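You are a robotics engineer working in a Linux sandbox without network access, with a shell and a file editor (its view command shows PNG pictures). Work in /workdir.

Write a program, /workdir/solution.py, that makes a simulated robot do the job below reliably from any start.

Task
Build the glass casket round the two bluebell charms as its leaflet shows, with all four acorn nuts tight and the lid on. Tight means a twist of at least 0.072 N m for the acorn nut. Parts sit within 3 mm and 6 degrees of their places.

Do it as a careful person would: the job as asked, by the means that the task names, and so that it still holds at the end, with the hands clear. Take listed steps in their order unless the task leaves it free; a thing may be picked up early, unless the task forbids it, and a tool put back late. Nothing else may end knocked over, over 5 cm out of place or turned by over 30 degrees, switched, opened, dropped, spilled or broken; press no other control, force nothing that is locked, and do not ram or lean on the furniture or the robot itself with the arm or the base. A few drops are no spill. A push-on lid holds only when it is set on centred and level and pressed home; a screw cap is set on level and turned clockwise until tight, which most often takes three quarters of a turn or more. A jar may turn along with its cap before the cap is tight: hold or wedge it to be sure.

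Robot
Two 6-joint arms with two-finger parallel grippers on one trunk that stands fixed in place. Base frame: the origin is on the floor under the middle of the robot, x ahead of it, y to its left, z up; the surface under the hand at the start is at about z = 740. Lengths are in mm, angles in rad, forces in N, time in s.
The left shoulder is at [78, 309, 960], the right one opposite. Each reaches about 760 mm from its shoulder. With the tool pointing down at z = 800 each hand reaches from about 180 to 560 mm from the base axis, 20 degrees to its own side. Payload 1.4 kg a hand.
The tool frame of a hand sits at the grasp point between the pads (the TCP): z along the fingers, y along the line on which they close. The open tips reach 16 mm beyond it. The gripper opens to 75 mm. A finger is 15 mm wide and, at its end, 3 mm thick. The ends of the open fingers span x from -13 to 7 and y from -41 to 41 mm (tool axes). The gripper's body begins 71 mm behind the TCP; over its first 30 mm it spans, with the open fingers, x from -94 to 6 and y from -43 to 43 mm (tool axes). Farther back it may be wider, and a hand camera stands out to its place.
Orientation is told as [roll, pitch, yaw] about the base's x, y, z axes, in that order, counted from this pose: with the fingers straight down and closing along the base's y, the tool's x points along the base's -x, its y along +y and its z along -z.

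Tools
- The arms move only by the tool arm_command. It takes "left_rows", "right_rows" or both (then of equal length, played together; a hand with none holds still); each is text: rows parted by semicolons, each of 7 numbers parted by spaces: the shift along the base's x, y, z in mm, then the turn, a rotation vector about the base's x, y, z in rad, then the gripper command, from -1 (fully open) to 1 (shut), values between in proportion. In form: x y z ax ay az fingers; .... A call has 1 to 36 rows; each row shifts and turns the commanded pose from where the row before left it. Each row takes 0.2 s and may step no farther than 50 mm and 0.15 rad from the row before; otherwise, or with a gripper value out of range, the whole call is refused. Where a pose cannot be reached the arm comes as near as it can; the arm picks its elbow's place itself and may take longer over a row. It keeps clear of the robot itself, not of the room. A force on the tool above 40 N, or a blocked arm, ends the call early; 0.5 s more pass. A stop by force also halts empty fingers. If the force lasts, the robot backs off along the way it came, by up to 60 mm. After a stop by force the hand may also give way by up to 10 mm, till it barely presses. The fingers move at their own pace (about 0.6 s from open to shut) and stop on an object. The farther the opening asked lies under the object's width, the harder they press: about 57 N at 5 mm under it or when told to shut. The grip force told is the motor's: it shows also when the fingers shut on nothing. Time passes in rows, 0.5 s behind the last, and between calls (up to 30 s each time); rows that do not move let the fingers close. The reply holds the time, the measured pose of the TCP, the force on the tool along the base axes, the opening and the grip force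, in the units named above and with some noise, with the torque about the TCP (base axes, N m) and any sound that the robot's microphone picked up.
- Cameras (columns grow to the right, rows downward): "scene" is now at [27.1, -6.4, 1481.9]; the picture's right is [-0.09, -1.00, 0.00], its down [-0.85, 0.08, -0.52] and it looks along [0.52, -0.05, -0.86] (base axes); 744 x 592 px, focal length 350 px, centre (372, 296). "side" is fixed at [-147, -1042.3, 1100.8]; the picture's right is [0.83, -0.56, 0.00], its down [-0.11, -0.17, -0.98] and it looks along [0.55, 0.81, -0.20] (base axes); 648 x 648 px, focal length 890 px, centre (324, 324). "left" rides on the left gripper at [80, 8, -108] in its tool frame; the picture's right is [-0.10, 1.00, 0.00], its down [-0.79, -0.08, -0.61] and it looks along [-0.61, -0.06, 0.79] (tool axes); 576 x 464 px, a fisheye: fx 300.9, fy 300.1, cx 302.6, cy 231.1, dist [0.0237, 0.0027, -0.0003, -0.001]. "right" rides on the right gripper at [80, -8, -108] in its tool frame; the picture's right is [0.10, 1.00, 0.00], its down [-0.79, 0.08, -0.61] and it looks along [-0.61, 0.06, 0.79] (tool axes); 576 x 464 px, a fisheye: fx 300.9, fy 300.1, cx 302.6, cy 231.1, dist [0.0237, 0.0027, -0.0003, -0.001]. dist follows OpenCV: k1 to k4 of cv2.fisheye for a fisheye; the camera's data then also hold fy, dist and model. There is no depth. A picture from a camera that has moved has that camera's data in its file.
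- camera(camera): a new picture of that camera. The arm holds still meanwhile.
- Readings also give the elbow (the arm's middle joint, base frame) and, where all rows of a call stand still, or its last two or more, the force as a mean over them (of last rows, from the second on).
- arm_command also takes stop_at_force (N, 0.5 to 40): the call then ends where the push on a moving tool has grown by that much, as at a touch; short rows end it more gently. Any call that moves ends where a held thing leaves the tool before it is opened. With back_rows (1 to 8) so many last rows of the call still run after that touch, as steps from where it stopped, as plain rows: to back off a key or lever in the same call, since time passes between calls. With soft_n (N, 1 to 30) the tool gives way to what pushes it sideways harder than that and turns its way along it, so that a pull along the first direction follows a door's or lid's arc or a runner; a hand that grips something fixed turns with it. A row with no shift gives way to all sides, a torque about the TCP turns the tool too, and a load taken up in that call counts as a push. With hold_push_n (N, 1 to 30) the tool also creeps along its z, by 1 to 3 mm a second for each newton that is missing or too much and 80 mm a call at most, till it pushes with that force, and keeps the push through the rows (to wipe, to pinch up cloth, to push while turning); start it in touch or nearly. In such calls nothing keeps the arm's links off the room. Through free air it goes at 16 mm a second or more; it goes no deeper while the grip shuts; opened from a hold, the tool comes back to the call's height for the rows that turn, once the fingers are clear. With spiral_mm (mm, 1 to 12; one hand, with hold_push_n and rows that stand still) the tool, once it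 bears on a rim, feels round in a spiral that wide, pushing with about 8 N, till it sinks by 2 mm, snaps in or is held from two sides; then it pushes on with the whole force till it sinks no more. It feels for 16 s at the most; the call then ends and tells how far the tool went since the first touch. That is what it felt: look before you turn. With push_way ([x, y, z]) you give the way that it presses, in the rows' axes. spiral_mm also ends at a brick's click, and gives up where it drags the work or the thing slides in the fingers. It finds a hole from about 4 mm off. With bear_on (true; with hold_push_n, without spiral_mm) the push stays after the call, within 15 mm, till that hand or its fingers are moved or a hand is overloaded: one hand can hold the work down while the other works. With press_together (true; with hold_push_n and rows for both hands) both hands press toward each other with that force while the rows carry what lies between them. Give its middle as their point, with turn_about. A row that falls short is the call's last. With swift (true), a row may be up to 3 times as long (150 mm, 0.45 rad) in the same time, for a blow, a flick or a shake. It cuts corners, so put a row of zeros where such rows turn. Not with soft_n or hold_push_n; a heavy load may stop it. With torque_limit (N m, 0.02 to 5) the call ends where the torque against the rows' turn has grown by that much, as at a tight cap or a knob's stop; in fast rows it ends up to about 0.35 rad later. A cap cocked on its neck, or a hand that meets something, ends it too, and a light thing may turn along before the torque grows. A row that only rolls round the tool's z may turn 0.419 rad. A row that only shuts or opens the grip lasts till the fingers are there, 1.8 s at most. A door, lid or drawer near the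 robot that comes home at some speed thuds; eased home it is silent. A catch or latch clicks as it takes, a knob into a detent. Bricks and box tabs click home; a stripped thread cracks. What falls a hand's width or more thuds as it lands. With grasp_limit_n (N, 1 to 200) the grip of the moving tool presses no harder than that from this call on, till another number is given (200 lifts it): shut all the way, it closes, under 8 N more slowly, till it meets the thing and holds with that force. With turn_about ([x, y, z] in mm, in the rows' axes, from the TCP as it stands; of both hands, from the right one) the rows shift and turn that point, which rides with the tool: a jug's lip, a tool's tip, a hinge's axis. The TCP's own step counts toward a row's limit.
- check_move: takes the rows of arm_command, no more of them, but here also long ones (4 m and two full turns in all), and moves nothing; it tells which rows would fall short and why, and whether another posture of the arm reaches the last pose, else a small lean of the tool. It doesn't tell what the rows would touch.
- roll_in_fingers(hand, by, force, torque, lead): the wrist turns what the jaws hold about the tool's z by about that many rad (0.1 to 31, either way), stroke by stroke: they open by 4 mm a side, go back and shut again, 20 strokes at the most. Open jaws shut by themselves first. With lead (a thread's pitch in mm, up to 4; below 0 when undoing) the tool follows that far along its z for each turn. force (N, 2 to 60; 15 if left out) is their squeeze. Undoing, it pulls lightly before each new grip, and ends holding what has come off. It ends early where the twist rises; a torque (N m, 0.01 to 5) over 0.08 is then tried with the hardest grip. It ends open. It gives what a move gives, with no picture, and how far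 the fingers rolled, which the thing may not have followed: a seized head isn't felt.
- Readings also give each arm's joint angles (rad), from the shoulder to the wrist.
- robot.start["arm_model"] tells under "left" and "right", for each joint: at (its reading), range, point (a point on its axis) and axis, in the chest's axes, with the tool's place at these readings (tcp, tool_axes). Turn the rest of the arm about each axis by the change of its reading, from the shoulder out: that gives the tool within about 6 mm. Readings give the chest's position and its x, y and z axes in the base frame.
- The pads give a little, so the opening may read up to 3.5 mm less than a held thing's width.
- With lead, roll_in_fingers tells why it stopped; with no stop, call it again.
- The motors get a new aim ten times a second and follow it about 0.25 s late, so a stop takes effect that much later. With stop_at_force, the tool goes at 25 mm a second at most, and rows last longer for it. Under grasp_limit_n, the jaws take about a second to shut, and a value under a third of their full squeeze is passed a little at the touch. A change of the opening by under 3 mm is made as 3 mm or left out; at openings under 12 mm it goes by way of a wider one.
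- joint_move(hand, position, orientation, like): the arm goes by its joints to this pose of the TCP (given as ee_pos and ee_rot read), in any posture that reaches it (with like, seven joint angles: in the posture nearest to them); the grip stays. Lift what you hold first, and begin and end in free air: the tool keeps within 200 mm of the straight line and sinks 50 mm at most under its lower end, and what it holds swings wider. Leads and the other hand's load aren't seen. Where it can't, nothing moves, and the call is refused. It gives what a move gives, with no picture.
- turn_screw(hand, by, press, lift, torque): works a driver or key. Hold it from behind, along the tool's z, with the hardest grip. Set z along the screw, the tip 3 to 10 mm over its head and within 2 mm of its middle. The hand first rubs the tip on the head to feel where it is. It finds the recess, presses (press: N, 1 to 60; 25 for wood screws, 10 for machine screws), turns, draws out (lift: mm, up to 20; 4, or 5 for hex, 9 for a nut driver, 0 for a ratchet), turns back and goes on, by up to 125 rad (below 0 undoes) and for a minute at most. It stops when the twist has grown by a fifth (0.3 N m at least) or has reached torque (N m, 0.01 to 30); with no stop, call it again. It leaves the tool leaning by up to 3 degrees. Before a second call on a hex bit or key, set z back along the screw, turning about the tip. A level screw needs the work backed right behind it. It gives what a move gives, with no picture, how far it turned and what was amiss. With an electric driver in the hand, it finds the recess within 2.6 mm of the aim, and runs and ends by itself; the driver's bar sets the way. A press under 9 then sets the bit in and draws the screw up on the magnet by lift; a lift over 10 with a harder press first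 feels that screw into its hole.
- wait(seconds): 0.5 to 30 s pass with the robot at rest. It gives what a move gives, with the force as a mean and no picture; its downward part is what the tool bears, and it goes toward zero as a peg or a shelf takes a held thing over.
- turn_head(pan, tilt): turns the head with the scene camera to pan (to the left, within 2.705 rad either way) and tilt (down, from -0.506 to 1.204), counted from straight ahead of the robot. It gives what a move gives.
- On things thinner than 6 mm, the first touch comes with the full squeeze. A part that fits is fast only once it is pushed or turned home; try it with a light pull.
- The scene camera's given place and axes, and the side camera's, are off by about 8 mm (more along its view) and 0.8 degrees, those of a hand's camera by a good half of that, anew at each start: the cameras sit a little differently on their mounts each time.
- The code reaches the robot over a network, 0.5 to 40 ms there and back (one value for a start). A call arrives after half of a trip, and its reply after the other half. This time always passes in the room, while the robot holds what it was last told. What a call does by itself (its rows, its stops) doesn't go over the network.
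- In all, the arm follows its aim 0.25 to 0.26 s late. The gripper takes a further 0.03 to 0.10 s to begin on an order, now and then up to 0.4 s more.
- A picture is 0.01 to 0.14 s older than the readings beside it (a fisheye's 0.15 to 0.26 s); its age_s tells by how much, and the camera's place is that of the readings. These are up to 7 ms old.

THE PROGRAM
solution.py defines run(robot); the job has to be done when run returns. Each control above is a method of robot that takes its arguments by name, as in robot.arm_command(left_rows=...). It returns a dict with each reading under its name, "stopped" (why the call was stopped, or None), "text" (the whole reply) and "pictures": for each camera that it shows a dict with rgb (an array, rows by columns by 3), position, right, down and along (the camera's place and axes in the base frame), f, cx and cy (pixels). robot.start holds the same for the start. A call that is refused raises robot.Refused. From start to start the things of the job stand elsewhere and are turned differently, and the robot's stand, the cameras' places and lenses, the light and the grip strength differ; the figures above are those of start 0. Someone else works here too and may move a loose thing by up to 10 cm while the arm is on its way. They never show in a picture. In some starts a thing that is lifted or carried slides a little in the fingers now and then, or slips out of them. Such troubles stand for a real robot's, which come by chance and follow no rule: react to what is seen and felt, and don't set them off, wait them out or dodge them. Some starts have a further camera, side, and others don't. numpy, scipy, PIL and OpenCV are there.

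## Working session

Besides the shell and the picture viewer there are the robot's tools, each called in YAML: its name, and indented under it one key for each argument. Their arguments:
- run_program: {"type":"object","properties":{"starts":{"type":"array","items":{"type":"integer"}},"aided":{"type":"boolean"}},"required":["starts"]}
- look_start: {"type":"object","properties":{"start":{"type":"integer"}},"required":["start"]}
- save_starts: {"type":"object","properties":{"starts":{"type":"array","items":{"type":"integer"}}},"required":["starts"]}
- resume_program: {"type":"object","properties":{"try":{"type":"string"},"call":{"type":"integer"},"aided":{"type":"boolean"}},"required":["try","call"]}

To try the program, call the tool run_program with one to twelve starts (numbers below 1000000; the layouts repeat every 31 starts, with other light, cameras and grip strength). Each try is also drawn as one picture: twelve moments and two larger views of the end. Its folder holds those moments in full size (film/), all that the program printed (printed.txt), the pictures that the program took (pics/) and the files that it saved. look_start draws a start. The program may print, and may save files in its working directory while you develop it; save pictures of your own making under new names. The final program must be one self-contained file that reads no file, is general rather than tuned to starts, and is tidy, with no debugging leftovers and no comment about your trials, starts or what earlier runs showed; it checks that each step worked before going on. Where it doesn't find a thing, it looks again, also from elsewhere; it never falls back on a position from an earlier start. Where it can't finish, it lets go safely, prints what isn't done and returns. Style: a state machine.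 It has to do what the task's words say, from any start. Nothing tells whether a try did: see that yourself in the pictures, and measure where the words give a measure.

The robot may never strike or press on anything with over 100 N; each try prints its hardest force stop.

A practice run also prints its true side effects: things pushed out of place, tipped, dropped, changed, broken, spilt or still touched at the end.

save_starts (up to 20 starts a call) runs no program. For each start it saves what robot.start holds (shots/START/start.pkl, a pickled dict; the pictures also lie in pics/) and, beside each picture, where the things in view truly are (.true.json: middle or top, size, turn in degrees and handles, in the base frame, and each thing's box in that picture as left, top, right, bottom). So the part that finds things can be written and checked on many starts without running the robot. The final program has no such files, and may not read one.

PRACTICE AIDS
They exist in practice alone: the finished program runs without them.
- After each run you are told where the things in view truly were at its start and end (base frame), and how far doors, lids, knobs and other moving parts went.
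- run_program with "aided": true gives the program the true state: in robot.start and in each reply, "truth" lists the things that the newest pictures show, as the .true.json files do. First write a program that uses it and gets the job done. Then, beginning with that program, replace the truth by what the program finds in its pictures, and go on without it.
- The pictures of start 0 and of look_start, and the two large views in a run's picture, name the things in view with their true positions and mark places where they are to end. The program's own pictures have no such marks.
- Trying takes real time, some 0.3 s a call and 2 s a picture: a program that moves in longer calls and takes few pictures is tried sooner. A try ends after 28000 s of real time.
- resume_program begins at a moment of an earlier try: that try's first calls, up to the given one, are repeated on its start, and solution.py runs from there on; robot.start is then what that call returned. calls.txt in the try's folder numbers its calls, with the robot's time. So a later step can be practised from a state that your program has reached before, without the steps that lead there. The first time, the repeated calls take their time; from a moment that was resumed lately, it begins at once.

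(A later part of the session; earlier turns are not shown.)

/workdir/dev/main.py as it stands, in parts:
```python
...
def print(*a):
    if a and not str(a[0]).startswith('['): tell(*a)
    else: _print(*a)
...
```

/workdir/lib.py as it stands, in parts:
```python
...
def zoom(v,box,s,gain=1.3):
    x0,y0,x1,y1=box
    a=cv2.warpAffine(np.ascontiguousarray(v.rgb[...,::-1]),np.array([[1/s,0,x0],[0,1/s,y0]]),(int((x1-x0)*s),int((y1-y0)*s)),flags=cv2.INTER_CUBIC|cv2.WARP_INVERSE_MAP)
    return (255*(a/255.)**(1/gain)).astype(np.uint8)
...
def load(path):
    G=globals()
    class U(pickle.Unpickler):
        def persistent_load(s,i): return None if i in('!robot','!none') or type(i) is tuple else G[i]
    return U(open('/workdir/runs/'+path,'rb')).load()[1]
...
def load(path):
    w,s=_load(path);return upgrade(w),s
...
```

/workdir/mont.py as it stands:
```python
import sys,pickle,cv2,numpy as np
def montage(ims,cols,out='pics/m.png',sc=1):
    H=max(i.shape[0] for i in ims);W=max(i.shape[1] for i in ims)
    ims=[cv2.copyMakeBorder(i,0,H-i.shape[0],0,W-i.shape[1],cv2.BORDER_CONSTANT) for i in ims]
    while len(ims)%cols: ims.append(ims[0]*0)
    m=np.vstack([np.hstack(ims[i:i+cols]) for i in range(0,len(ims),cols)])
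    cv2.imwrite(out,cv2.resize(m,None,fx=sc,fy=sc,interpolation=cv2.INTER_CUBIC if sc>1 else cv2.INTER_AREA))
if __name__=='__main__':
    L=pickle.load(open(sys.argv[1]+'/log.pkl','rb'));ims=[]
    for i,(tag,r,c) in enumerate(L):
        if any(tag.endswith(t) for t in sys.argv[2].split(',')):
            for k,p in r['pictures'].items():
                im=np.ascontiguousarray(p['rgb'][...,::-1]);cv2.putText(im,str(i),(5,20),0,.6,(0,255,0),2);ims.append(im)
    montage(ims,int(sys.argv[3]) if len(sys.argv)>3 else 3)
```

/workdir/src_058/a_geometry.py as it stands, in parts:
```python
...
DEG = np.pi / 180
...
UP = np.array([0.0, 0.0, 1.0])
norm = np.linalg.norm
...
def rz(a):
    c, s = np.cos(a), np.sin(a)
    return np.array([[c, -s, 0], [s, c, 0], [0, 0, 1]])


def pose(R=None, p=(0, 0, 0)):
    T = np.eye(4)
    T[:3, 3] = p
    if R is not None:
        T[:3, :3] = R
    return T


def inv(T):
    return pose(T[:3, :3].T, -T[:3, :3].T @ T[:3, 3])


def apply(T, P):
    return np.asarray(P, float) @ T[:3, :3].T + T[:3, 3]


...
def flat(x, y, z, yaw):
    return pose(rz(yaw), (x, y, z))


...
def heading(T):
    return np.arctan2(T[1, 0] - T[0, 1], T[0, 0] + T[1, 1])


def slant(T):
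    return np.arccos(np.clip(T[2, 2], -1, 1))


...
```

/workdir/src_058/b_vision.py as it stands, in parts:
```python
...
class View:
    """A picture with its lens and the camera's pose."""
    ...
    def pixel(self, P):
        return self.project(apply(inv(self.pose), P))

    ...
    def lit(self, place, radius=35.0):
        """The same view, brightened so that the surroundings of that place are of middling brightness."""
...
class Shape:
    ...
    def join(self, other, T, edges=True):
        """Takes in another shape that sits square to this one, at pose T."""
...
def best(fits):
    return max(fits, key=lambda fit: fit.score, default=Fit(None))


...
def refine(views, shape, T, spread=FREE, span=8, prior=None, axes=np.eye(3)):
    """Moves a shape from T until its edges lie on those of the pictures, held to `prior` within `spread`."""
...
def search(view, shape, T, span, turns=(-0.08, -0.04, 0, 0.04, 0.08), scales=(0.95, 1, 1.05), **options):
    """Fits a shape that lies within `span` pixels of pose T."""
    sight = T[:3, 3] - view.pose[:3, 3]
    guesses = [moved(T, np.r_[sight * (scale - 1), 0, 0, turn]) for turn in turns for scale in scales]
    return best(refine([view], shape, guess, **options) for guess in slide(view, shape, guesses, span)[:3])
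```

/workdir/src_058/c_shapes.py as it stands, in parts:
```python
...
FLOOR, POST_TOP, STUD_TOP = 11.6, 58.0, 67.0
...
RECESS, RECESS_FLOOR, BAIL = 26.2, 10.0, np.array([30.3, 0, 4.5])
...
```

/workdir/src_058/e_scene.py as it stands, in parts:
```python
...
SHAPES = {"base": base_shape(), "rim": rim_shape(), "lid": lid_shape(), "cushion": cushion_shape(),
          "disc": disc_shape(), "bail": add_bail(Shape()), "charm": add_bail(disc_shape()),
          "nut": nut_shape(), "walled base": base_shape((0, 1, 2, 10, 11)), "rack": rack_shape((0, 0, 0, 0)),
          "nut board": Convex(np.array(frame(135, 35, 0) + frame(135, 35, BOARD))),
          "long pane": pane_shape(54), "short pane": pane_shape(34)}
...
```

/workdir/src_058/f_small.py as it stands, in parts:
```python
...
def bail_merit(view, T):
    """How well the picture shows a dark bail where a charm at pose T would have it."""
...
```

```bash
cd /workdir; cat > trk.py <<'EOF'
from lib import *
def pics(run):
    fs=[f for f in glob.glob(f'/workdir/runs/{run}/pics/*.png') if 'left' in f or 'right' in f]
    return sorted((int(os.path.basename(f).split('_')[0]),f) for f in fs)
def pview(f):
    j=json.load(open(f[:-4]+'.json'));j['rgb']=np.ascontiguousarray(cv2.imread(f)[...,::-1]);return View(j)
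def track(run,B,lo=0,hi=1e9,minc=60):
    out=[];corr={}
    for i,f in pics(run)[::-1]:
        if not lo<=i<=hi: continue
        v=pview(f);eye=apply(inv(B),v.pose[:3,3])
        if norm(eye)>330: continue
        uv=v.pixel(B[:3,3]+20*UP)
        if not(20<uv[0]<556 and 20<uv[1]<444): continue
        try: fit=search(v,SHAPES['base'],B,60)
        except Exception as e: continue
        if fit.pose is None or fit.score<.22: continue
        v.pose=B@inv(fit.pose)@v.pose
        row=[]
        for x in(RECESS,-RECESS):
            w=v.lit(apply(B,(x,0,24)))
            st=[B@flat(x,0,FLOOR+RECESS_FLOOR,0)@pose(rz(a*DEG)) for a in np.r_[np.arange(-24,25,3)+90,np.arange(-24,25,3)-90]]
            m=[bail_merit(w,T) for T in st]
            fs=[refine([w],SHAPES['charm'],st[k],(1,1,.5,.01,.01,.05),3) for k in np.argsort(m)[-4:]]
            c=best(fs)
            if c.pose is None: row.append(None);continue
            s=inv(B)@c.pose;row.append((heading(s)/DEG,s[0,3],s[1,3],s[2,3]-FLOOR-RECESS_FLOOR,slant(s)/DEG,c.score,max(m)))
        out.append((i,os.path.basename(f)[-9:-4],fit.score,row))
    return out[::-1]
if __name__=='__main__':
    run=sys.argv[1];x,y,a=map(float,sys.argv[2:5]);lo,hi=map(int,sys.argv[5:7])
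    for i,n,s,row in track(run,flat(x,y,740,a*DEG),lo,hi):
        print(i,n[-1],'%.2f'%s,' | '.join('%6.1f (%5.1f %4.1f %4.1f) s%.0f %.2f %.2f'%r if r and r[5]>.25 and r[6]>.08 else '-'*5 for r in row))
EOF
export OMP_NUM_THREADS=1; (time python3 trk.py 059_start224 371 13 -92 150 1500 > t224.txt) & (python3 trk.py 059_start228 371 25 -91 150 1500 > t228.txt); wait; grep -v -- '----- | -----' t224.txt; echo; grep -v -- '----- | -----' t228.txt
```

```text
188 t 0.44 ----- | -105.8 (-26.0 -0.7  0.1) s0 0.27 0.20
248 t 0.23  -88.8 ( 26.6 -0.4  0.2) s0 0.25 0.29 | -----
270 t 0.40  -96.0 ( 26.5  0.6 -0.1) s0 0.30 0.35 | -----
272 t 0.43  -96.3 ( 26.9 -0.5  0.0) s0 0.38 0.33 | -----
278 t 0.45  -98.0 ( 26.5  0.0  0.0) s0 0.34 0.35 | -----
291 t 0.40  -83.2 ( 26.0 -0.2 -0.0) s0 0.28 0.29 |   80.0 (-25.9  0.0 -0.1) s0 0.35 0.17
303 t 0.45   77.1 ( 26.6 -0.6  0.2) s0 0.36 0.43 | -----
309 t 0.45   76.2 ( 26.5 -0.7  0.0) s0 0.31 0.44 | -----
313 t 0.46   76.6 ( 26.0 -1.1 -0.0) s0 0.48 0.45 |   98.1 (-26.0  0.2 -0.2) s0 0.31 0.17
315 t 0.43   75.9 ( 26.0 -1.3 -0.5) s0 0.68 0.44 |  -69.8 (-26.2 -0.4  0.2) s0 0.28 0.12
343 t 0.46   80.2 ( 26.5 -0.3  0.0) s1 0.38 0.35 | -----
360 t 0.47   76.6 ( 26.6  0.9 -0.3) s0 0.37 0.34 | -----
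372 t 0.50   77.0 ( 26.3 -1.1 -0.6) s0 0.43 0.40 | -----
377 t 0.49   77.0 ( 26.2 -1.2 -0.4) s0 0.45 0.42 | -----
387 t 0.49   76.5 ( 26.1 -1.2 -0.5) s0 0.45 0.39 | -----
390 t 0.50   76.6 ( 26.1 -1.2 -0.5) s0 0.45 0.42 |   98.8 (-26.4  0.3  0.3) s0 0.32 0.21
394 t 0.49   76.3 ( 26.0 -1.2 -0.7) s0 0.61 0.35 |   92.6 (-25.7 -1.1 -0.5) s0 0.55 0.41
396 t 0.42   77.1 ( 26.5 -1.1 -0.5) s0 0.50 0.27 |   92.2 (-25.6 -1.1 -0.4) s0 0.61 0.37
408 t 0.38   76.2 ( 26.3 -1.4 -0.2) s0 0.56 0.24 |   72.2 (-25.8 -1.1 -0.1) s0 0.53 0.19
421 t 0.38   77.8 ( 26.2 -1.3 -0.1) s0 0.52 0.25 |   92.0 (-25.8 -1.1 -0.1) s0 0.55 0.13
440 t 0.44   77.1 ( 26.3 -1.4 -0.3) s0 0.50 0.29 |   92.9 (-25.8 -1.1 -0.2) s0 0.55 0.27
442 t 0.46   76.0 ( 25.7 -1.2 -0.4) s0 0.57 0.21 |   92.2 (-25.8 -0.8 -1.1) s0 0.55 0.26
452 t 0.45   76.3 ( 26.3 -1.0 -0.6) s1 0.60 0.33 |   92.1 (-25.7 -1.1 -0.5) s0 0.55 0.31
460 t 0.44   76.4 ( 26.3 -1.0 -0.6) s1 0.55 0.37 |   92.0 (-25.6 -1.0 -0.5) s0 0.53 0.33
468 t 0.44   76.3 ( 26.3 -1.0 -0.7) s0 0.53 0.35 |   91.7 (-25.6 -1.0 -0.6) s0 0.55 0.31
475 t 0.44   76.2 ( 26.3 -1.0 -0.6) s0 0.54 0.35 |   91.7 (-25.6 -1.0 -0.6) s0 0.52 0.31
493 t 0.49   76.7 ( 26.3 -1.0 -0.6) s0 0.54 0.35 |   92.0 (-25.6 -1.0 -0.5) s0 0.54 0.31
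496 t 0.35   78.2 ( 26.5 -1.1 -0.3) s0 0.38 0.28 |   91.7 (-25.6 -1.0 -0.3) s0 0.52 0.43
506 t 0.27   73.2 ( 26.2 -1.0 -0.1) s0 0.41 0.21 |   93.9 (-26.0 -0.7  0.2) s0 0.38 0.20
518 t 0.32   77.2 ( 26.3 -1.1 -0.3) s0 0.39 0.28 |   90.3 (-26.5 -0.4  0.5) s0 0.36 0.25
528 t 0.31   77.4 ( 26.0 -0.8 -0.5) s0 0.56 0.26 |   92.4 (-25.8 -0.9 -0.5) s0 0.59 0.27
531 t 0.31   75.3 ( 26.3 -1.1 -0.2) s0 0.40 0.26 |   91.7 (-26.3 -0.3  0.5) s0 0.38 0.26
538 t 0.29   76.6 ( 26.1 -1.3 -0.3) s0 0.50 0.25 |   92.2 (-26.2 -0.7  0.4) s0 0.39 0.29
548 t 0.33   78.4 ( 26.2 -1.1 -0.4) s0 0.56 0.27 |  -90.5 (-25.9 -1.1 -0.3) s0 0.42 0.26
575 t 0.36   77.5 ( 26.3 -1.3 -0.4) s0 0.59 0.25 |  -93.6 (-25.8 -1.2 -0.3) s0 0.48 0.29
577 t 0.30   77.4 ( 26.0 -0.8 -0.5) s0 0.42 0.30 |   92.2 (-25.8 -0.9 -0.4) s0 0.54 0.40
588 t 0.33   76.6 ( 26.2 -1.0 -0.5) s0 0.51 0.44 |   92.1 (-25.5 -0.8 -0.4) s0 0.52 0.34
601 t 0.28   76.5 ( 25.3  0.6  0.5) s1 0.38 0.38 | -----
607 t 0.28   77.6 ( 26.4 -0.8 -0.4) s0 0.41 0.39 |   92.8 (-25.6 -0.7 -0.5) s0 0.50 0.35
624 t 0.29   77.2 ( 25.5  0.4 -0.1) s0 0.30 0.33 |   93.4 (-25.8 -0.7 -0.1) s0 0.29 0.27
639 t 0.30   70.0 ( 26.5  0.6 -0.1) s0 0.33 0.22 |  106.9 (-26.1 -0.6 -0.4) s0 0.40 0.16
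660 t 0.26 ----- |   91.0 (-26.3 -1.2 -0.4) s0 0.32 0.41
663 t 0.30 -109.3 ( 26.9 -0.2  0.4) s0 0.40 0.23 |   82.6 (-25.0 -0.8 -0.3) s0 0.60 0.22
667 t 0.25  104.5 ( 26.1  1.5  0.2) s1 0.28 0.15 | -----
682 t 0.25   71.9 ( 25.9  0.4 -0.1) s0 0.32 0.40 |   86.6 (-26.2  0.5 -0.0) s0 0.28 0.40
725 t 0.25   84.7 ( 27.5 -0.5 -0.0) s0 0.35 0.23 |   85.9 (-25.8 -0.8 -0.1) s0 0.25 0.24
757 t 0.25   92.1 ( 26.4 -0.4  0.0) s0 0.27 0.20 |   91.9 (-26.5 -0.2  0.1) s0 0.28 0.24
768 t 0.26   89.2 ( 25.8 -0.3  0.1) s0 0.45 0.24 |   91.8 (-25.1 -0.1  0.1) s0 0.45 0.24
779 t 0.27   83.8 ( 26.7 -0.2 -0.1) s0 0.32 0.22 |   92.9 (-25.6 -0.2 -0.0) s0 0.47 0.28
789 t 0.26  -92.7 ( 26.5 -0.4  0.0) s0 0.30 0.22 |   90.9 (-25.7 -0.0 -0.0) s0 0.31 0.23
801 t 0.25 -104.2 ( 26.2 -0.5  0.0) s0 0.32 0.19 |   90.7 (-25.8 -0.8 -0.5) s0 0.43 0.28
824 t 0.26   76.2 ( 26.7 -0.0 -0.2) s0 0.26 0.25 | -----
834 t 0.26   81.5 ( 26.9 -0.3  0.0) s0 0.32 0.21 |   88.6 (-25.9 -0.6 -0.2) s0 0.30 0.24
910 t 0.28   76.2 ( 25.9 -0.4 -0.4) s0 0.48 0.21 |   96.1 (-26.6  0.5  0.1) s0 0.33 0.26
1034 t 0.26 ----- | -116.5 (-26.9 -0.1 -0.1) s0 0.32 0.24
1040 t 0.28   67.7 ( 27.0 -0.2 -0.0) s0 0.28 0.28 |  114.7 (-27.2 -0.7 -0.3) s0 0.29 0.21
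1057 t 0.23   76.2 ( 26.6  0.4 -0.1) s0 0.31 0.21 |   99.7 (-25.9  0.4 -0.3) s0 0.29 0.30
1072 t 0.24  -94.5 ( 26.3 -0.4 -0.2) s0 0.27 0.22 |  -83.1 (-26.3  0.9  0.2) s0 0.34 0.24
1082 t 0.27 ----- | -115.0 (-26.4  0.9 -0.1) s0 0.34 0.24
1094 t 0.27   64.0 ( 26.1 -0.5 -0.2) s0 0.26 0.20 |  112.7 (-26.1  0.9  0.0) s0 0.33 0.25
1105 t 0.28  -95.3 ( 26.4  0.9 -0.2) s0 0.26 0.23 |  114.6 (-26.1 -0.3 -0.0) s0 0.32 0.24
1115 t 0.27  -98.4 ( 25.6  0.1 -0.4) s0 0.37 0.16 |  -87.3 (-26.4  0.5  0.1) s0 0.37 0.24
1126 t 0.26 ----- | -117.0 (-25.8  0.8 -0.0) s0 0.35 0.24
1136 t 0.24  -88.4 ( 25.9 -0.4 -0.2) s0 0.26 0.22 |  -83.3 (-26.5  0.8  0.1) s0 0.37 0.24
1167 t 0.26   73.8 ( 26.5  0.2 -0.2) s0 0.30 0.32 | -----
1171 t 0.26   78.8 ( 24.7  0.0 -0.2) s0 0.39 0.35 | -----
1189 t 0.27   74.5 ( 26.3  0.5 -0.1) s0 0.32 0.34 | -----
1195 t 0.27   73.0 ( 26.8  0.4 -0.1) s1 0.29 0.27 |   76.2 (-26.7  0.6 -0.3) s0 0.26 0.12
1321 t 0.24   78.2 ( 26.5  0.3 -0.1) s0 0.36 0.28 |   94.3 (-26.9  0.9 -0.1) s0 0.60 0.29
1471 t 0.23 -111.7 ( 27.3 -0.8 -0.4) s0 0.25 0.27 | -----

197 t 0.44 ----- | -101.7 (-26.4  0.4  0.1) s0 0.26 0.18
200 t 0.46 ----- |  -71.9 (-25.8 -0.3  0.4) s0 0.30 0.14
216 t 0.44   94.6 ( 26.1  0.2  0.2) s0 0.26 0.21 |  -71.6 (-25.8 -0.3  0.4) s0 0.31 0.13
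231 t 0.46  -97.2 ( 26.2  0.1  0.4) s0 0.29 0.20 | -----
242 t 0.49  -99.8 ( 26.1  0.2  0.2) s0 0.29 0.18 | -----
246 t 0.49   87.0 ( 25.6 -0.3 -0.5) s0 0.57 0.45 |  -64.7 (-26.0 -0.2  0.1) s0 0.30 0.14
248 t 0.46   87.8 ( 25.6 -0.3 -0.4) s0 0.58 0.40 | -----
263 t 0.47   87.6 ( 25.8 -0.3 -0.4) s0 0.45 0.43 | -----
275 t 0.29   83.7 ( 26.8  0.7 -0.3) s1 0.29 0.32 |   90.0 (-25.7  0.5  0.3) s1 0.37 0.31
279 t 0.45   87.1 ( 25.7 -0.3 -0.4) s0 0.42 0.43 |   89.8 (-26.4 -0.5 -0.4) s0 0.48 0.43
281 t 0.30   86.4 ( 26.9 -0.2  0.2) s0 0.31 0.29 |   89.1 (-25.9 -0.9  0.0) s1 0.53 0.41
285 t 0.42   91.3 ( 26.9 -0.4  0.3) s0 0.44 0.30 | -100.4 (-25.7 -0.8  0.0) s0 0.32 0.18
292 t 0.42   88.3 ( 25.8 -0.4 -0.4) s0 0.60 0.33 |  116.6 (-26.4 -0.5 -0.3) s0 0.56 0.18
307 t 0.43   87.8 ( 25.8 -0.4 -0.4) s0 0.59 0.38 |   88.4 (-26.3 -0.4 -0.3) s0 0.55 0.16
317 t 0.45   88.1 ( 25.7 -0.4 -0.3) s0 0.58 0.30 |   90.2 (-26.4 -0.4 -0.3) s0 0.55 0.18
327 t 0.44   88.1 ( 25.7 -0.4 -0.4) s0 0.59 0.31 |   79.1 (-26.4 -0.4 -0.4) s0 0.54 0.18
333 t 0.43   87.6 ( 25.7 -0.4 -0.4) s0 0.59 0.32 |   80.0 (-26.4 -0.4 -0.3) s0 0.55 0.15
349 t 0.50   88.4 ( 25.8 -0.5 -0.5) s0 0.59 0.41 |   90.2 (-26.3 -0.5 -0.4) s0 0.59 0.25
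352 t 0.46   86.9 ( 25.5 -0.3 -0.7) s0 0.60 0.30 |   90.1 (-26.3 -0.5 -0.6) s0 0.58 0.36
355 t 0.37  -83.3 ( 26.4 -0.4  0.2) s0 0.33 0.17 |  113.0 (-25.8 -0.3  0.1) s0 0.39 0.17
362 t 0.45   86.6 ( 25.8 -0.1 -0.6) s0 0.62 0.36 |   89.7 (-26.1 -0.4 -0.6) s0 0.59 0.33
367 t 0.44   86.6 ( 25.8 -0.1 -0.5) s0 0.55 0.34 |   89.9 (-26.1 -0.4 -0.6) s0 0.55 0.36
372 t 0.43   87.1 ( 25.9 -0.1 -0.5) s0 0.54 0.35 |   89.8 (-26.0 -0.3 -0.6) s0 0.56 0.38
389 t 0.47   87.1 ( 25.9 -0.0 -0.6) s0 0.57 0.33 |   90.1 (-26.1 -0.4 -0.6) s0 0.57 0.42
391 t 0.34   88.7 ( 26.0 -0.3 -0.3) s0 0.37 0.19 |   90.0 (-26.1 -0.3 -0.6) s0 0.58 0.44
401 t 0.41   87.0 ( 25.6 -0.4 -0.4) s0 0.55 0.43 |   90.0 (-26.4 -0.4 -0.4) s0 0.54 0.42
417 t 0.39   87.1 ( 25.5 -0.4 -0.4) s0 0.52 0.42 |   90.1 (-26.3 -0.5 -0.4) s0 0.52 0.42
435 t 0.44   87.2 ( 25.6 -0.4 -0.2) s0 0.53 0.43 |   90.3 (-26.2 -0.5 -0.1) s0 0.53 0.42
438 t 0.33   91.3 ( 26.8  0.1  0.0) s0 0.48 0.36 |   87.6 (-26.6 -0.5 -0.2) s0 0.56 0.22
453 t 0.29   86.6 ( 26.0 -1.1 -0.2) s0 0.66 0.20 |   90.0 (-25.9 -0.9 -0.9) s0 0.64 0.26
469 t 0.28   85.8 ( 26.0 -1.1 -0.3) s0 0.68 0.21 |   89.6 (-26.0 -0.8 -0.8) s0 0.56 0.28
487 t 0.34   87.0 ( 25.5 -0.1 -0.8) s0 0.66 0.18 |   90.1 (-26.2 -0.3 -0.8) s0 0.58 0.24
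490 t 0.29   87.2 ( 26.3  0.1 -0.4) s0 0.51 0.34 |   89.4 (-25.8 -0.2 -0.7) s0 0.55 0.43
505 t 0.28   86.7 ( 25.5 -0.7 -0.1) s0 0.41 0.43 |   90.8 (-26.3 -0.7 -0.0) s0 0.32 0.42
508 t 0.22 -103.2 ( 25.9 -0.4  0.4) s0 0.35 0.18 |   92.1 (-27.5 -0.4 -0.0) s0 0.51 0.43
519 t 0.22   97.7 ( 26.5 -0.3 -0.7) s0 0.35 0.15 |   90.2 (-26.5  0.3  0.1) s1 0.50 0.23
543 t 0.23  -74.2 ( 26.5  0.0 -0.5) s1 0.29 0.18 |   90.6 (-26.2  0.2 -0.1) s0 0.48 0.29
559 t 0.31   85.7 ( 27.3 -0.1 -0.2) s0 0.32 0.24 | -115.2 (-25.7  0.0 -0.2) s1 0.54 0.30
600 t 0.24 -106.7 ( 26.0 -0.3  0.1) s0 0.36 0.15 |   95.3 (-26.0 -0.7  0.1) s0 0.28 0.09
604 t 0.24 -112.9 ( 25.8 -0.2 -0.0) s0 0.35 0.09 | -----
613 t 0.24 ----- |   96.4 (-26.7 -0.5  0.0) s0 0.25 0.21
616 t 0.27 ----- |   87.4 (-26.7 -0.1 -0.1) s0 0.26 0.22
757 t 0.23  -70.3 ( 27.3  0.3 -0.0) s0 0.42 0.22 |  116.5 (-26.0 -0.4  0.1) s0 0.30 0.23
777 t 0.23 ----- |   88.7 (-25.9 -0.4 -0.2) s0 0.28 0.23
780 t 0.23 ----- |   88.8 (-25.8 -0.7 -0.2) s0 0.29 0.28
795 t 0.22 -114.3 ( 25.5 -0.4 -0.3) s0 0.29 0.24 |  115.5 (-26.8 -0.6 -0.1) s0 0.30 0.28
805 t 0.24 -113.3 ( 25.7 -0.1 -0.3) s0 0.26 0.23 |  113.3 (-26.4 -0.9 -0.1) s0 0.34 0.25
828 t 0.23   67.9 ( 25.6 -0.5 -0.2) s0 0.29 0.24 |  114.3 (-26.8 -0.9 -0.2) s0 0.33 0.24
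840 t 0.24 -113.3 ( 25.6  0.1 -0.0) s0 0.26 0.25 |  114.7 (-26.5 -0.6 -0.2) s0 0.32 0.26
860 t 0.23   69.4 ( 25.5 -0.6 -0.3) s0 0.28 0.24 |  114.4 (-26.8 -0.7 -0.1) s0 0.30 0.25
892 t 0.26   88.1 ( 26.2  0.1 -0.1) s0 0.46 0.43 |   88.5 (-25.9  0.4  0.2) s0 0.33 0.39
896 t 0.25   66.8 ( 25.8 -0.5 -0.3) s0 0.27 0.33 | -----
917 t 0.29   88.1 ( 26.4  0.3 -0.4) s0 0.45 0.43 |   89.6 (-26.7 -0.3  0.0) s0 0.36 0.44
921 t 0.28   88.4 ( 26.3  0.1 -0.3) s0 0.41 0.40 | -----
929 t 0.26   88.0 ( 27.0  0.4  0.3) s0 0.39 0.39 | -----
932 t 0.33   88.6 ( 26.2 -0.1 -0.2) s0 0.43 0.21 |   85.9 (-26.9 -0.3 -0.2) s0 0.39 0.29
938 t 0.28   99.9 ( 26.7  0.1 -0.3) s0 0.41 0.24 |   85.9 (-26.8 -0.3 -0.0) s0 0.40 0.25
964 t 0.26 -113.7 ( 25.5  0.3 -0.1) s0 0.35 0.21 | -112.4 (-25.1  0.3 -0.0) s0 0.38 0.23
974 t 0.31   88.0 ( 26.6  0.1 -0.0) s0 0.27 0.18 | -----
986 t 0.27   69.7 ( 26.9  0.1  0.0) s0 0.28 0.18 |   71.2 (-25.8  0.2  0.0) s0 0.28 0.28
997 t 0.28 -112.1 ( 27.0  0.5 -0.2) s0 0.33 0.19 | -----
1007 t 0.26 -110.3 ( 27.0  0.5 -0.1) s0 0.25 0.19 |   74.6 (-25.7 -0.1  0.2) s0 0.28 0.23
1017 t 0.27   68.6 ( 26.6  0.1  0.0) s0 0.26 0.20 | -----
1028 t 0.29   86.3 ( 26.9  0.2 -0.0) s0 0.28 0.18 | -----
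1083 t 0.31   86.5 ( 26.7 -0.0  0.3) s0 0.40 0.41 |   88.1 (-26.2  0.3 -0.1) s0 0.36 0.41
1087 t 0.30   83.3 ( 26.4  1.0 -0.2) s0 0.36 0.38 | -----
1096 t 0.23   79.0 ( 26.0  0.4  0.2) s1 0.29 0.31 | -----
1215 t 0.28  -88.5 ( 26.9 -0.5 -0.6) s0 0.42 0.23 |   85.5 (-26.0  0.4 -0.2) s1 0.66 0.27
1218 t 0.22   80.8 ( 25.7 -0.8 -0.3) s0 0.33 0.42 |   86.5 (-26.3 -0.3 -0.0) s0 0.36 0.41
1241 t 0.26  -84.8 ( 27.2 -0.2 -0.6) s0 0.37 0.22 |   84.5 (-25.2  0.5 -0.6) s0 0.64 0.25
1259 t 0.28  -80.0 ( 26.3  0.3 -0.2) s0 0.25 0.22 |   85.1 (-25.0  0.3 -0.6) s0 0.65 0.24
1276 t 0.27   81.0 ( 27.3 -0.2 -0.7) s0 0.36 0.23 |   85.9 (-25.0  0.4 -0.7) s0 0.65 0.25
1478 t 0.26   90.0 ( 26.1 -1.3 -0.2) s0 0.32 0.24 | -----
real	0m38.152s
user	0m35.516s
sys	0m1.569s
```

```bash
cd /workdir; cat src/g_handling.py
```

```text
# ---------------------------------------------------------------- ways to hold the parts

TIP_CORNERS = np.array([(6.7, 0, 16.8), (-4.2, 0, 16.2)])
TILTS = np.arange(-35, 46, 5) * DEG
QUARTERS = np.arange(4) * np.pi / 2
HALVES = QUARTERS[::2]
COVERS = ("rim", "lid")


class Grip:
    """The tool's pose on a thing, with the width between the pads and the opening to come in with.

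    The fingertips go no lower than `floor`; at 0, they feel for what the thing lies on.
    """

    def __init__(self, point, yaw, tilt, depth, floor, width, opening, force, cost=0.0, lean=0.0):
        T = hand_pose((0, 0, 0), yaw, tilt, lean)
        T[:3, 3] = point - T[:3, :3] @ (1, 0, 16.5 - depth)
        T[2, 3] += max(floor - apply(T, TIP_CORNERS)[:, 2].min(), 0)
        self.pose, self.tilt, self.width, self.opening, self.force, self.cost = T, tilt, width, opening, force, cost
        self.feels = apply(T, TIP_CORNERS)[:, 2].min() < 0.01 and floor == 0


def grips(thing):
    if thing.kind == "base":
        return [Grip((x, y, 47), yaw, tilt, 12, 0, 12, 34, 60, abs(tilt) * 10)
                for x, y in STUDS for yaw in QUARTERS for tilt in TILTS]
    if thing.kind == "cushion":
        return [Grip((0, 0, 6), yaw, tilt, 4, 2, 58, 75, 35, abs(tilt - 0.1) * 10) for yaw in HALVES for tilt in TILTS]
    if thing.kind == "charm":
        across = [Grip((0, 0, 3), yaw + turn, tilt, 4.5, 0, 34, 46, 25, abs(tilt) * 10 + abs(turn) * 2)
                  for yaw in HALVES for turn in np.arange(-45, 46, 15) * DEG for tilt in TILTS]
        # From the disc's far side to the tip of the bail.
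        along = [Grip(rz(turn) @ (15 * np.cos(turn) - 6, -15 * np.sin(turn), 3), yaw + turn + np.pi / 2, tilt, 4.5, 0, 34, 66, 25,
                      abs(tilt) * 10 + 8 + abs(turn) * 15) for yaw in HALVES for turn in np.arange(-15, 16, 5) * DEG for tilt in TILTS]
        return across + along
    if thing.kind == "lid":
        return [Grip((0, 0, 21), yaw, tilt, 7, 12, 14, 34, 40, abs(tilt) * 10 + 6 * abs(np.cos(yaw)))
                for yaw in np.arange(12) * np.pi / 6 for tilt in TILTS]
    if thing.kind == "rim":
        bars = [(x, y, 0) for x in (-15, 0, 15) for y in (37.5, -37.5)]
        bars += [(x, y, np.pi / 2) for x in (57.5, -57.5) for y in (-15, 0, 15)]
        floor = -4 if thing.place[2] > TABLE + 8 else 0
        return [Grip((x, y, 2), along + yaw, tilt, 5, floor, 13, 24, 60, abs(tilt) * 8 + np.hypot(x, y) / 15 - 2.5)
                for x, y, along in bars for yaw in HALVES for tilt in TILTS]
    if thing.kind == "nut":
        return upright_nut_grips(TILTS) if stands(thing) else LYING_NUT_GRIPS
    return [Grip((0, 0, PANE_HEIGHT - 7), yaw, tilt, 8, 0, 3, 20, 50, abs(tilt) * 10) for yaw in HALVES for tilt in TILTS]


def seating_grips(thing):
    """The grips from which the camera sees well enough how a part goes to its seat."""
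    choices = [grip for grip in grips(thing) if thing.kind != "charm" or abs(grip.tilt) < 21 * DEG and grip.opening < 50]
    for grip in choices if thing.kind in COVERS else ():
        grip.cost += max(grip.tilt / DEG - 20, 0)
    return choices


def rail_grips(lean=0.0):
    """Grips on the rack's rails. One that leans must be light, or it would tip the rack."""
    return [Grip((0, (k - 1.5) * PANE_PITCH, 15), yaw, tilt, 4, 10, 15.8, 30, 8 if lean else 40, abs(tilt) * 10, lean)
            for k in range(4) for yaw in HALVES for tilt in TILTS]


def casket_grips():
    """Grips on the middle of a bar of the seated rim, to slide the casket by."""
    bars = [(0, y, 0) for y in (37.5, -37.5)] + [(x, 0, np.pi / 2) for x in (57.5, -57.5)]
    return [Grip((x, y, POST_TOP + 2), along + yaw, tilt, 4, 0, 13, 24, 40, abs(tilt) * 10)
            for x, y, along in bars for yaw in HALVES for tilt in TILTS if abs(tilt) < (0.2 if x else 0.45)]


def rake_grips(rim):
    """Grips near the end of one of the rim's bars, with the fingers pointing along it. A short bar needs a deeper one."""
    tilts, deep = np.arange(35, 56, 4) * DEG, -4 if rim.place[2] > TABLE + 8 else -1.5
    return [Grip((-39.5 * s, y, 2.7), (1 - s) * np.pi / 2, tilt, 0, -1.5, 13, 24, 60)
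            for s in (1, -1) for y in (37.5, -37.5) for tilt in tilts] + [
            Grip((x, -19 * s, 2.7), s * np.pi / 2, tilt, 3.5, deep, 13, 24, 60, 15)
            for s in (1, -1) for x in (57.5, -57.5) for tilt in tilts]


def upright_nut_grips(tilts):
    return [Grip((0, 0, 4), yaw, tilt, 5.5, 0, 12.8, 26, 30, abs(tilt) * 10)
            for yaw in np.arange(24) * np.pi / 12 for tilt in tilts]


def lying_nut_grip(yaw, skew, tilt, aside=0.0):
    """A grip across a lying nut. `pointing` tells how far the fingers lean toward its flat end."""
    width = 12.8 * np.cos(skew) + 16 * abs(np.sin(skew))
    grip = Grip(rz(yaw + skew) @ (aside, 0, 6.4), yaw + skew, tilt, 7, 0, 12.8, width + 14, 30, abs(tilt) * 4 + abs(skew) * 15 + abs(aside))
    grip.pointing = -tilt * np.cos(yaw) * (skew == aside == 0)
    if skew == aside == 0:
        grip.pose[0, 3] -= apply(grip.pose, TIP_CORNERS)[:, 0].min() + NUT_MIDDLE - 0.6 if grip.pointing > 0.2 else 2
    grip.pose = inv(lying((0, 0), 0, 0)) @ grip.pose
    return grip


LYING_NUT_GRIPS = [lying_nut_grip(*way) for way in itertools.product(HALVES, np.arange(-80, 81, 20) * DEG, TILTS)]
LYING_NUT_GRIPS += [lying_nut_grip(*way) for way in itertools.product(HALVES, np.arange(-80, 91, 10) * DEG, TILTS[1::3], (-3, 3))]
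UPRIGHTING_GRIPS = [grip for grip in LYING_NUT_GRIPS if grip.pointing > 0.4]


def edge_grips(nut):
    """Shallow grips on a nut that lies against a board, with one fingertip on that board."""
    choices = [copy.copy(grip) for grip in grips(nut)]
    for grip in choices:
        grip.pose = inv(nut.pose) @ shift(z=BOARD) @ nut.pose @ grip.pose
    return choices


class Plan:
    def __init__(self, arm, grip, target, cost):
        self.arm, self.grip, self.target, self.cost = arm, grip, target, cost


def reach_cost(arm, T, lift=15):
    """How near the arm is to the end of its reach at a pose, and that much above it."""
    spare = arm.spare(T)
    if spare >= 8:
        spare = min(spare, arm.spare(shift(z=lift) @ T))
    return np.inf if spare < 8 or arm.distance(T[:3, 3]) < 130 else max(45 - spare, 0) ** 2 / 150


def seating_cost(arm, T):
    return 2 * reach_cost(arm, T, 60)


def failure_cost(arm, grip, thing):
    return 6 * sum(other is arm and norm(between(failed.pose, grip.pose)[3:]) < 0.22 for other, failed in thing.failures) ** 2


def room_cost(arm, T, gap, thing, ignore=()):
    """How tight it is for the hand to come down to a pose."""
    points = placed(arm.side, T, hand_points(gap))
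    if thing.kind in ("charm", "nut"):
        points[:, 2] = np.maximum(points[:, 2], points[:, 2].min() + 5)
    ignore = [thing, *thing.parts, *ignore]
    room = min(arm.scene.clearance(points + (0, 0, z), ignore, table=False) for z in (0, 12, 30))
    room = min(room, apply(T, BULK_POINTS)[:, 2].min() - TABLE - 5)
    return np.inf if room < 0.5 else max(7 - room, 0) ** 2 / 4


def approach_cost(arm, grip, thing, ignore=()):
    """How tight it is for the hand to get at a thing, and whether something hides a small one from its camera."""
    T = thing.pose @ grip.pose
    cost = room_cost(arm, T, grip.opening, thing, ignore)
    if thing.kind in SMALL and cost < np.inf:
        line = np.linspace(apply(shift(z=28) @ T, arm.mount[:3, 3]), thing.middle, 25)[:-3]
        cost += 12 * (arm.scene.clearance(line, [thing, *ignore], table=False) < 3)
    return cost


def pick_cost(rig, thing, ignore=(), choices=None):
    """How hard it is to pick a thing up, at best."""
    picks = [(grip.cost + reach_cost(arm, thing.pose @ grip.pose), arm, grip) for arm in rig.arms for grip in choices or grips(thing)]
    least = np.inf
    for cost, arm, grip in sorted(picks, key=lambda pick: pick[0]):
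        if cost < least:
            least = min(least, cost + approach_cost(arm, grip, thing, ignore))
    return least


def plan(rig, thing, targets, choices=None, arms=None, end_cost=reach_cost):
    """The best arm and grip to bring a thing to one of the targets (pose, cost), or None."""
    chosen, least, picks = None, np.inf, []
    for arm, grip in itertools.product(arms or rig.arms, grips(thing) if choices is None else choices):
        picks.append((grip.cost + failure_cost(arm, grip, thing) + reach_cost(arm, thing.pose @ grip.pose), arm, grip))
    for cost, arm, grip in sorted(picks, key=lambda pick: pick[0]):
        if cost >= least:
            break
        cost += approach_cost(arm, grip, thing)
        if cost >= least:
            continue
        ends = [(cost + extra + end_cost(arm, target @ grip.pose), target)
                for target, extra in (targets(grip) if callable(targets) else targets) if cost + extra < least]
        for total, target in sorted(ends, key=lambda end: end[0])[:60]:
            if total >= least:
                break
            total += room_cost(arm, target @ grip.pose, grip.width + 6, thing)
            if total < least:
                chosen, least = Plan(arm, grip, target, total), total
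    return chosen


def endings(rig, thing, targets, choices, count=30):
    """The best ways to hold a thing at the targets: (cost, arm, grip)."""
    ways = sorted(((grip.cost + extra + seating_cost(arm, target @ grip.pose), arm, grip, target)
                   for arm, grip, (target, extra) in itertools.product(rig.arms, choices, targets)), key=lambda way: way[0])
    found = []
    for cost, arm, grip, target in ways:
        if cost == np.inf or len(found) == count:
            break
        cost += room_cost(arm, target @ grip.pose, grip.width + 6, thing)
        if cost < np.inf:
            found.append((cost, arm, grip))
    return found


def onward_cost(ways, T):
    return min((cost + reach_cost(arm, T @ grip.pose) for cost, arm, grip in ways), default=np.inf)


# ---------------------------------------------------------------- picking up and setting down

def above(arm, T, height):
    return arm.within_reach(shift(z=height) @ T, 8)


def grasp(arm, thing, grip):
    """Comes down on a thing from just above, and shuts the hand on it."""
    goal, touches = thing.pose @ grip.pose, grip.feels and (thing.kind == "nut" or slant(thing.pose) < 3 * DEG)
    if arm.glide(shift(z=4) @ goal, hold=1):
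        raise Trouble("the hand met something over the " + thing.kind)
    if touches:
        arm.settle(shift(z=2.5) @ goal, (1.2, 1.2, 2.5), 1.0 * DEG, 4)
        high = press_down(arm, goal, 0, beyond=6)
        say('   touch', high, dif(goal, arm.pose))
        if high > {"nut": 6.5, "charm": 5}.get(thing.kind, 3.5):
            raise Trouble("the fingers came down on the " + thing.kind)
    else:
        arm.settle(goal, (1.5, 1.5, 1.0), 1.0 * DEG, 5)
        arm.relax()
    gap = arm.shut(grip.force)
    if not max(grip.width - 5, 1) < gap < grip.opening - 6:
        release(arm, grip.opening)
        raise Lost(thing, "was missed by the fingers")
    hold = inv(arm.pose) @ shift(z=(arm.pose[2, 3] - goal[2, 3]) * touches) @ thing.pose
    hold[1, 3] -= apply(hold, grip.pose[:3, 3])[1]
    arm.held, arm.hold, arm.least_gap, thing.anchor = thing, hold, 0.55 * gap, None


def release(arm, opening, rise=45):
    arm.held = None
    arm.open_to(opening)
    arm.rise(rise, 15)


def press_down(arm, goal, press=3.0, beyond=8.0, follow=True):
    """Lowers the hand until it bears on something or is beyond the goal. Tells how far above the goal it ends."""
    if arm.pose[2, 3] - goal[2, 3] > 9:
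        arm.glide(shift(z=4) @ goal, pace=6, hold=1)
    heights = [np.inf, arm.pose[2, 3]]
    for _ in range(14 + int(press / 2)):
        move = (goal[:3, 3] - arm.pose[:3, 3]) * (follow and arm.push < 4)
        stopped = arm.nudge((*np.clip(move[:2], -0.7, 0.7), -2.5), hold=1)
        heights.append(arm.pose[2, 3])
        bears = (arm.push > 7.5 + press or arm.force[2] > 13 + 1.5 * press) and heights[-3] - heights[-1] < 1.6
        if stopped or bears or heights[-1] < goal[2, 3] - beyond:
            break
    return heights[-1] - goal[2, 3]


def wiggle(arm, radius):
    """Works the hand round in a small spiral and back to its middle, keeping its push."""
    u = np.arange(1, 25) / 24
    size, angle = radius * np.minimum(np.sqrt(u / 0.7), (1 - u) / 0.3), 8 * np.pi * u
    arm.send([moved(arm.aim, np.array([r * np.cos(a), r * np.sin(a), 0, 0, 0, r / 300 * np.sin(2.3 * a)]))
              for r, a in zip(size, angle)], hold=1)
```

View /workdir/runs/059_start218/film.png

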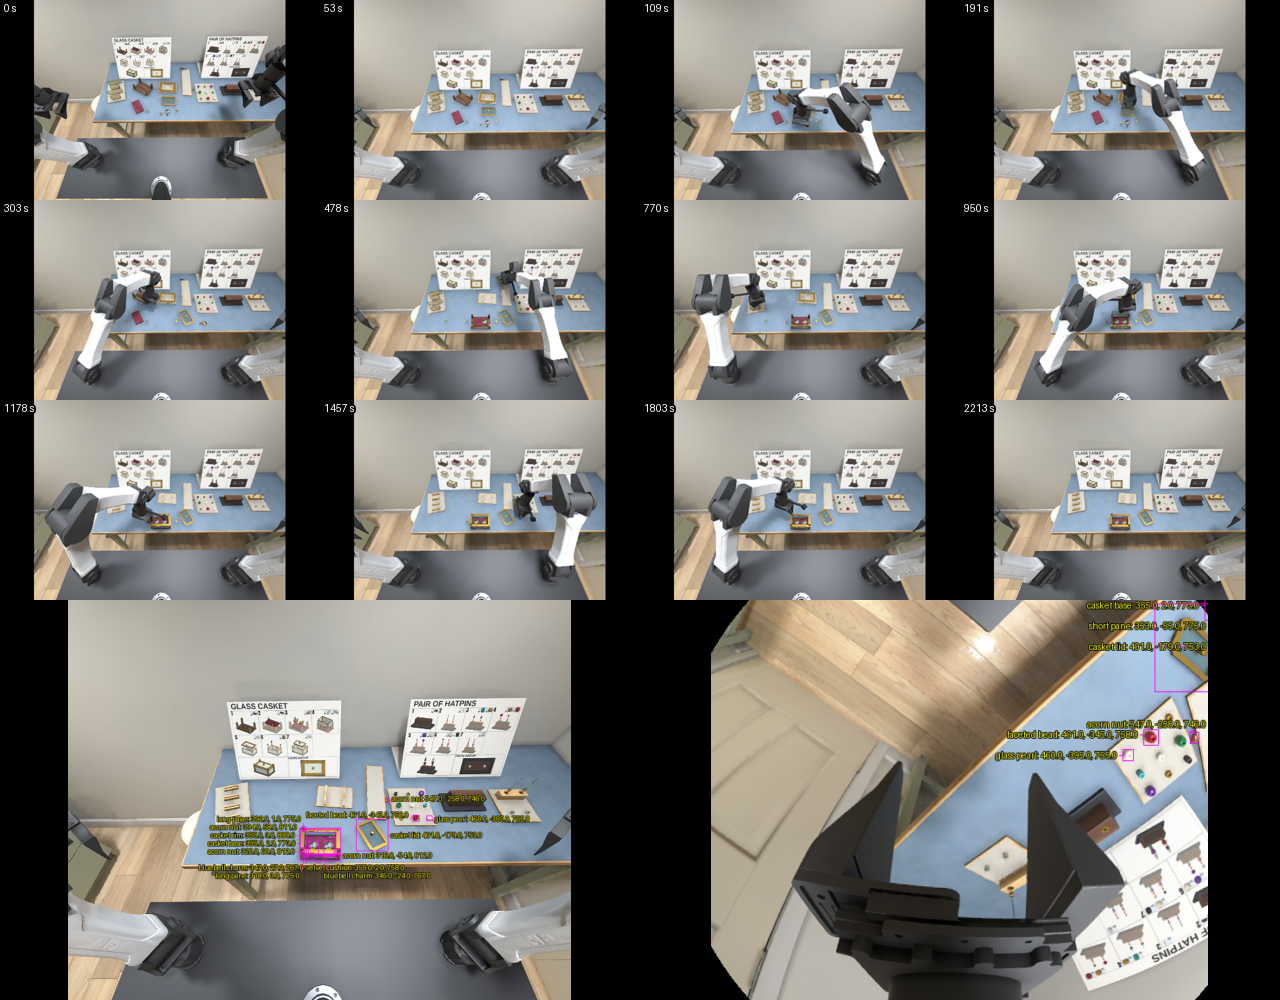

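```bash
cd /workdir; cat mont.py | head -20; python3 - <<'EOF'
from trk import *
P=pics('059_start218')
ims=[]
for i,f in P:
    v=pview(f)
    p=np.array([547,-255,746.])
    d=norm(v.pose[:3,3]-p);uv=v.pixel(p)
    if d<230 and 100<uv[0]<476 and 60<uv[1]<400:
        print(i,os.path.basename(f),round(d),uv.round())
        if i>500:
            a=zoom(v,(uv[0]-90,uv[1]-70,uv[0]+90,uv[1]+70),2.2);cv2.putText(a,str(i),(5,22),0,.7,(0,0,255),2);ims.append(a)
montage(ims[:6]+ims[-6:],4)
EOF
```

```text
import sys,pickle,cv2,numpy as np
def montage(ims,cols,out='pics/m.png',sc=1):
    H=max(i.shape[0] for i in ims);W=max(i.shape[1] for i in ims)
    ims=[cv2.copyMakeBorder(i,0,H-i.shape[0],0,W-i.shape[1],cv2.BORDER_CONSTANT) for i in ims]
    while len(ims)%cols: ims.append(ims[0]*0)
    m=np.vstack([np.hstack(ims[i:i+cols]) for i in range(0,len(ims),cols)])
    cv2.imwrite(out,cv2.resize(m,None,fx=sc,fy=sc,interpolation=cv2.INTER_CUBIC if sc>1 else cv2.INTER_AREA))
if __name__=='__main__':
    L=pickle.load(open(sys.argv[1]+'/log.pkl','rb'));ims=[]
    for i,(tag,r,c) in enumerate(L):
        if any(tag.endswith(t) for t in sys.argv[2].split(',')):
            for k,p in r['pictures'].items():
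                im=np.ascontiguousarray(p['rgb'][...,::-1]);cv2.putText(im,str(i),(5,20),0,.6,(0,255,0),2);ims.append(im)
    montage(ims,int(sys.argv[3]) if len(sys.argv)>3 else 3)
96 096_right.png 170 [318. 108.]
98 098_right.png 186 [287. 168.]
747 747_right.png 164 [306. 101.]
749 749_right.png 182 [294. 163.]
751 751_right.png 151 [309. 157.]
1300 1300_right.png 154 [306. 142.]
1308 1308_right.png 161 [304. 158.]
1317 1317_right.png 167 [295. 163.]
1326 1326_right.png 157 [306. 158.]
1336 1336_right.png 164 [306. 162.]
1344 1344_right.png 154 [302. 162.]
1352 1352_right.png 150 [309. 155.]
1361 1361_right.png 171 [302. 170.]
1369 1369_right.png 145 [306. 144.]
1378 1378_right.png 146 [305. 149.]
1386 1386_right.png 169 [292. 164.]
```

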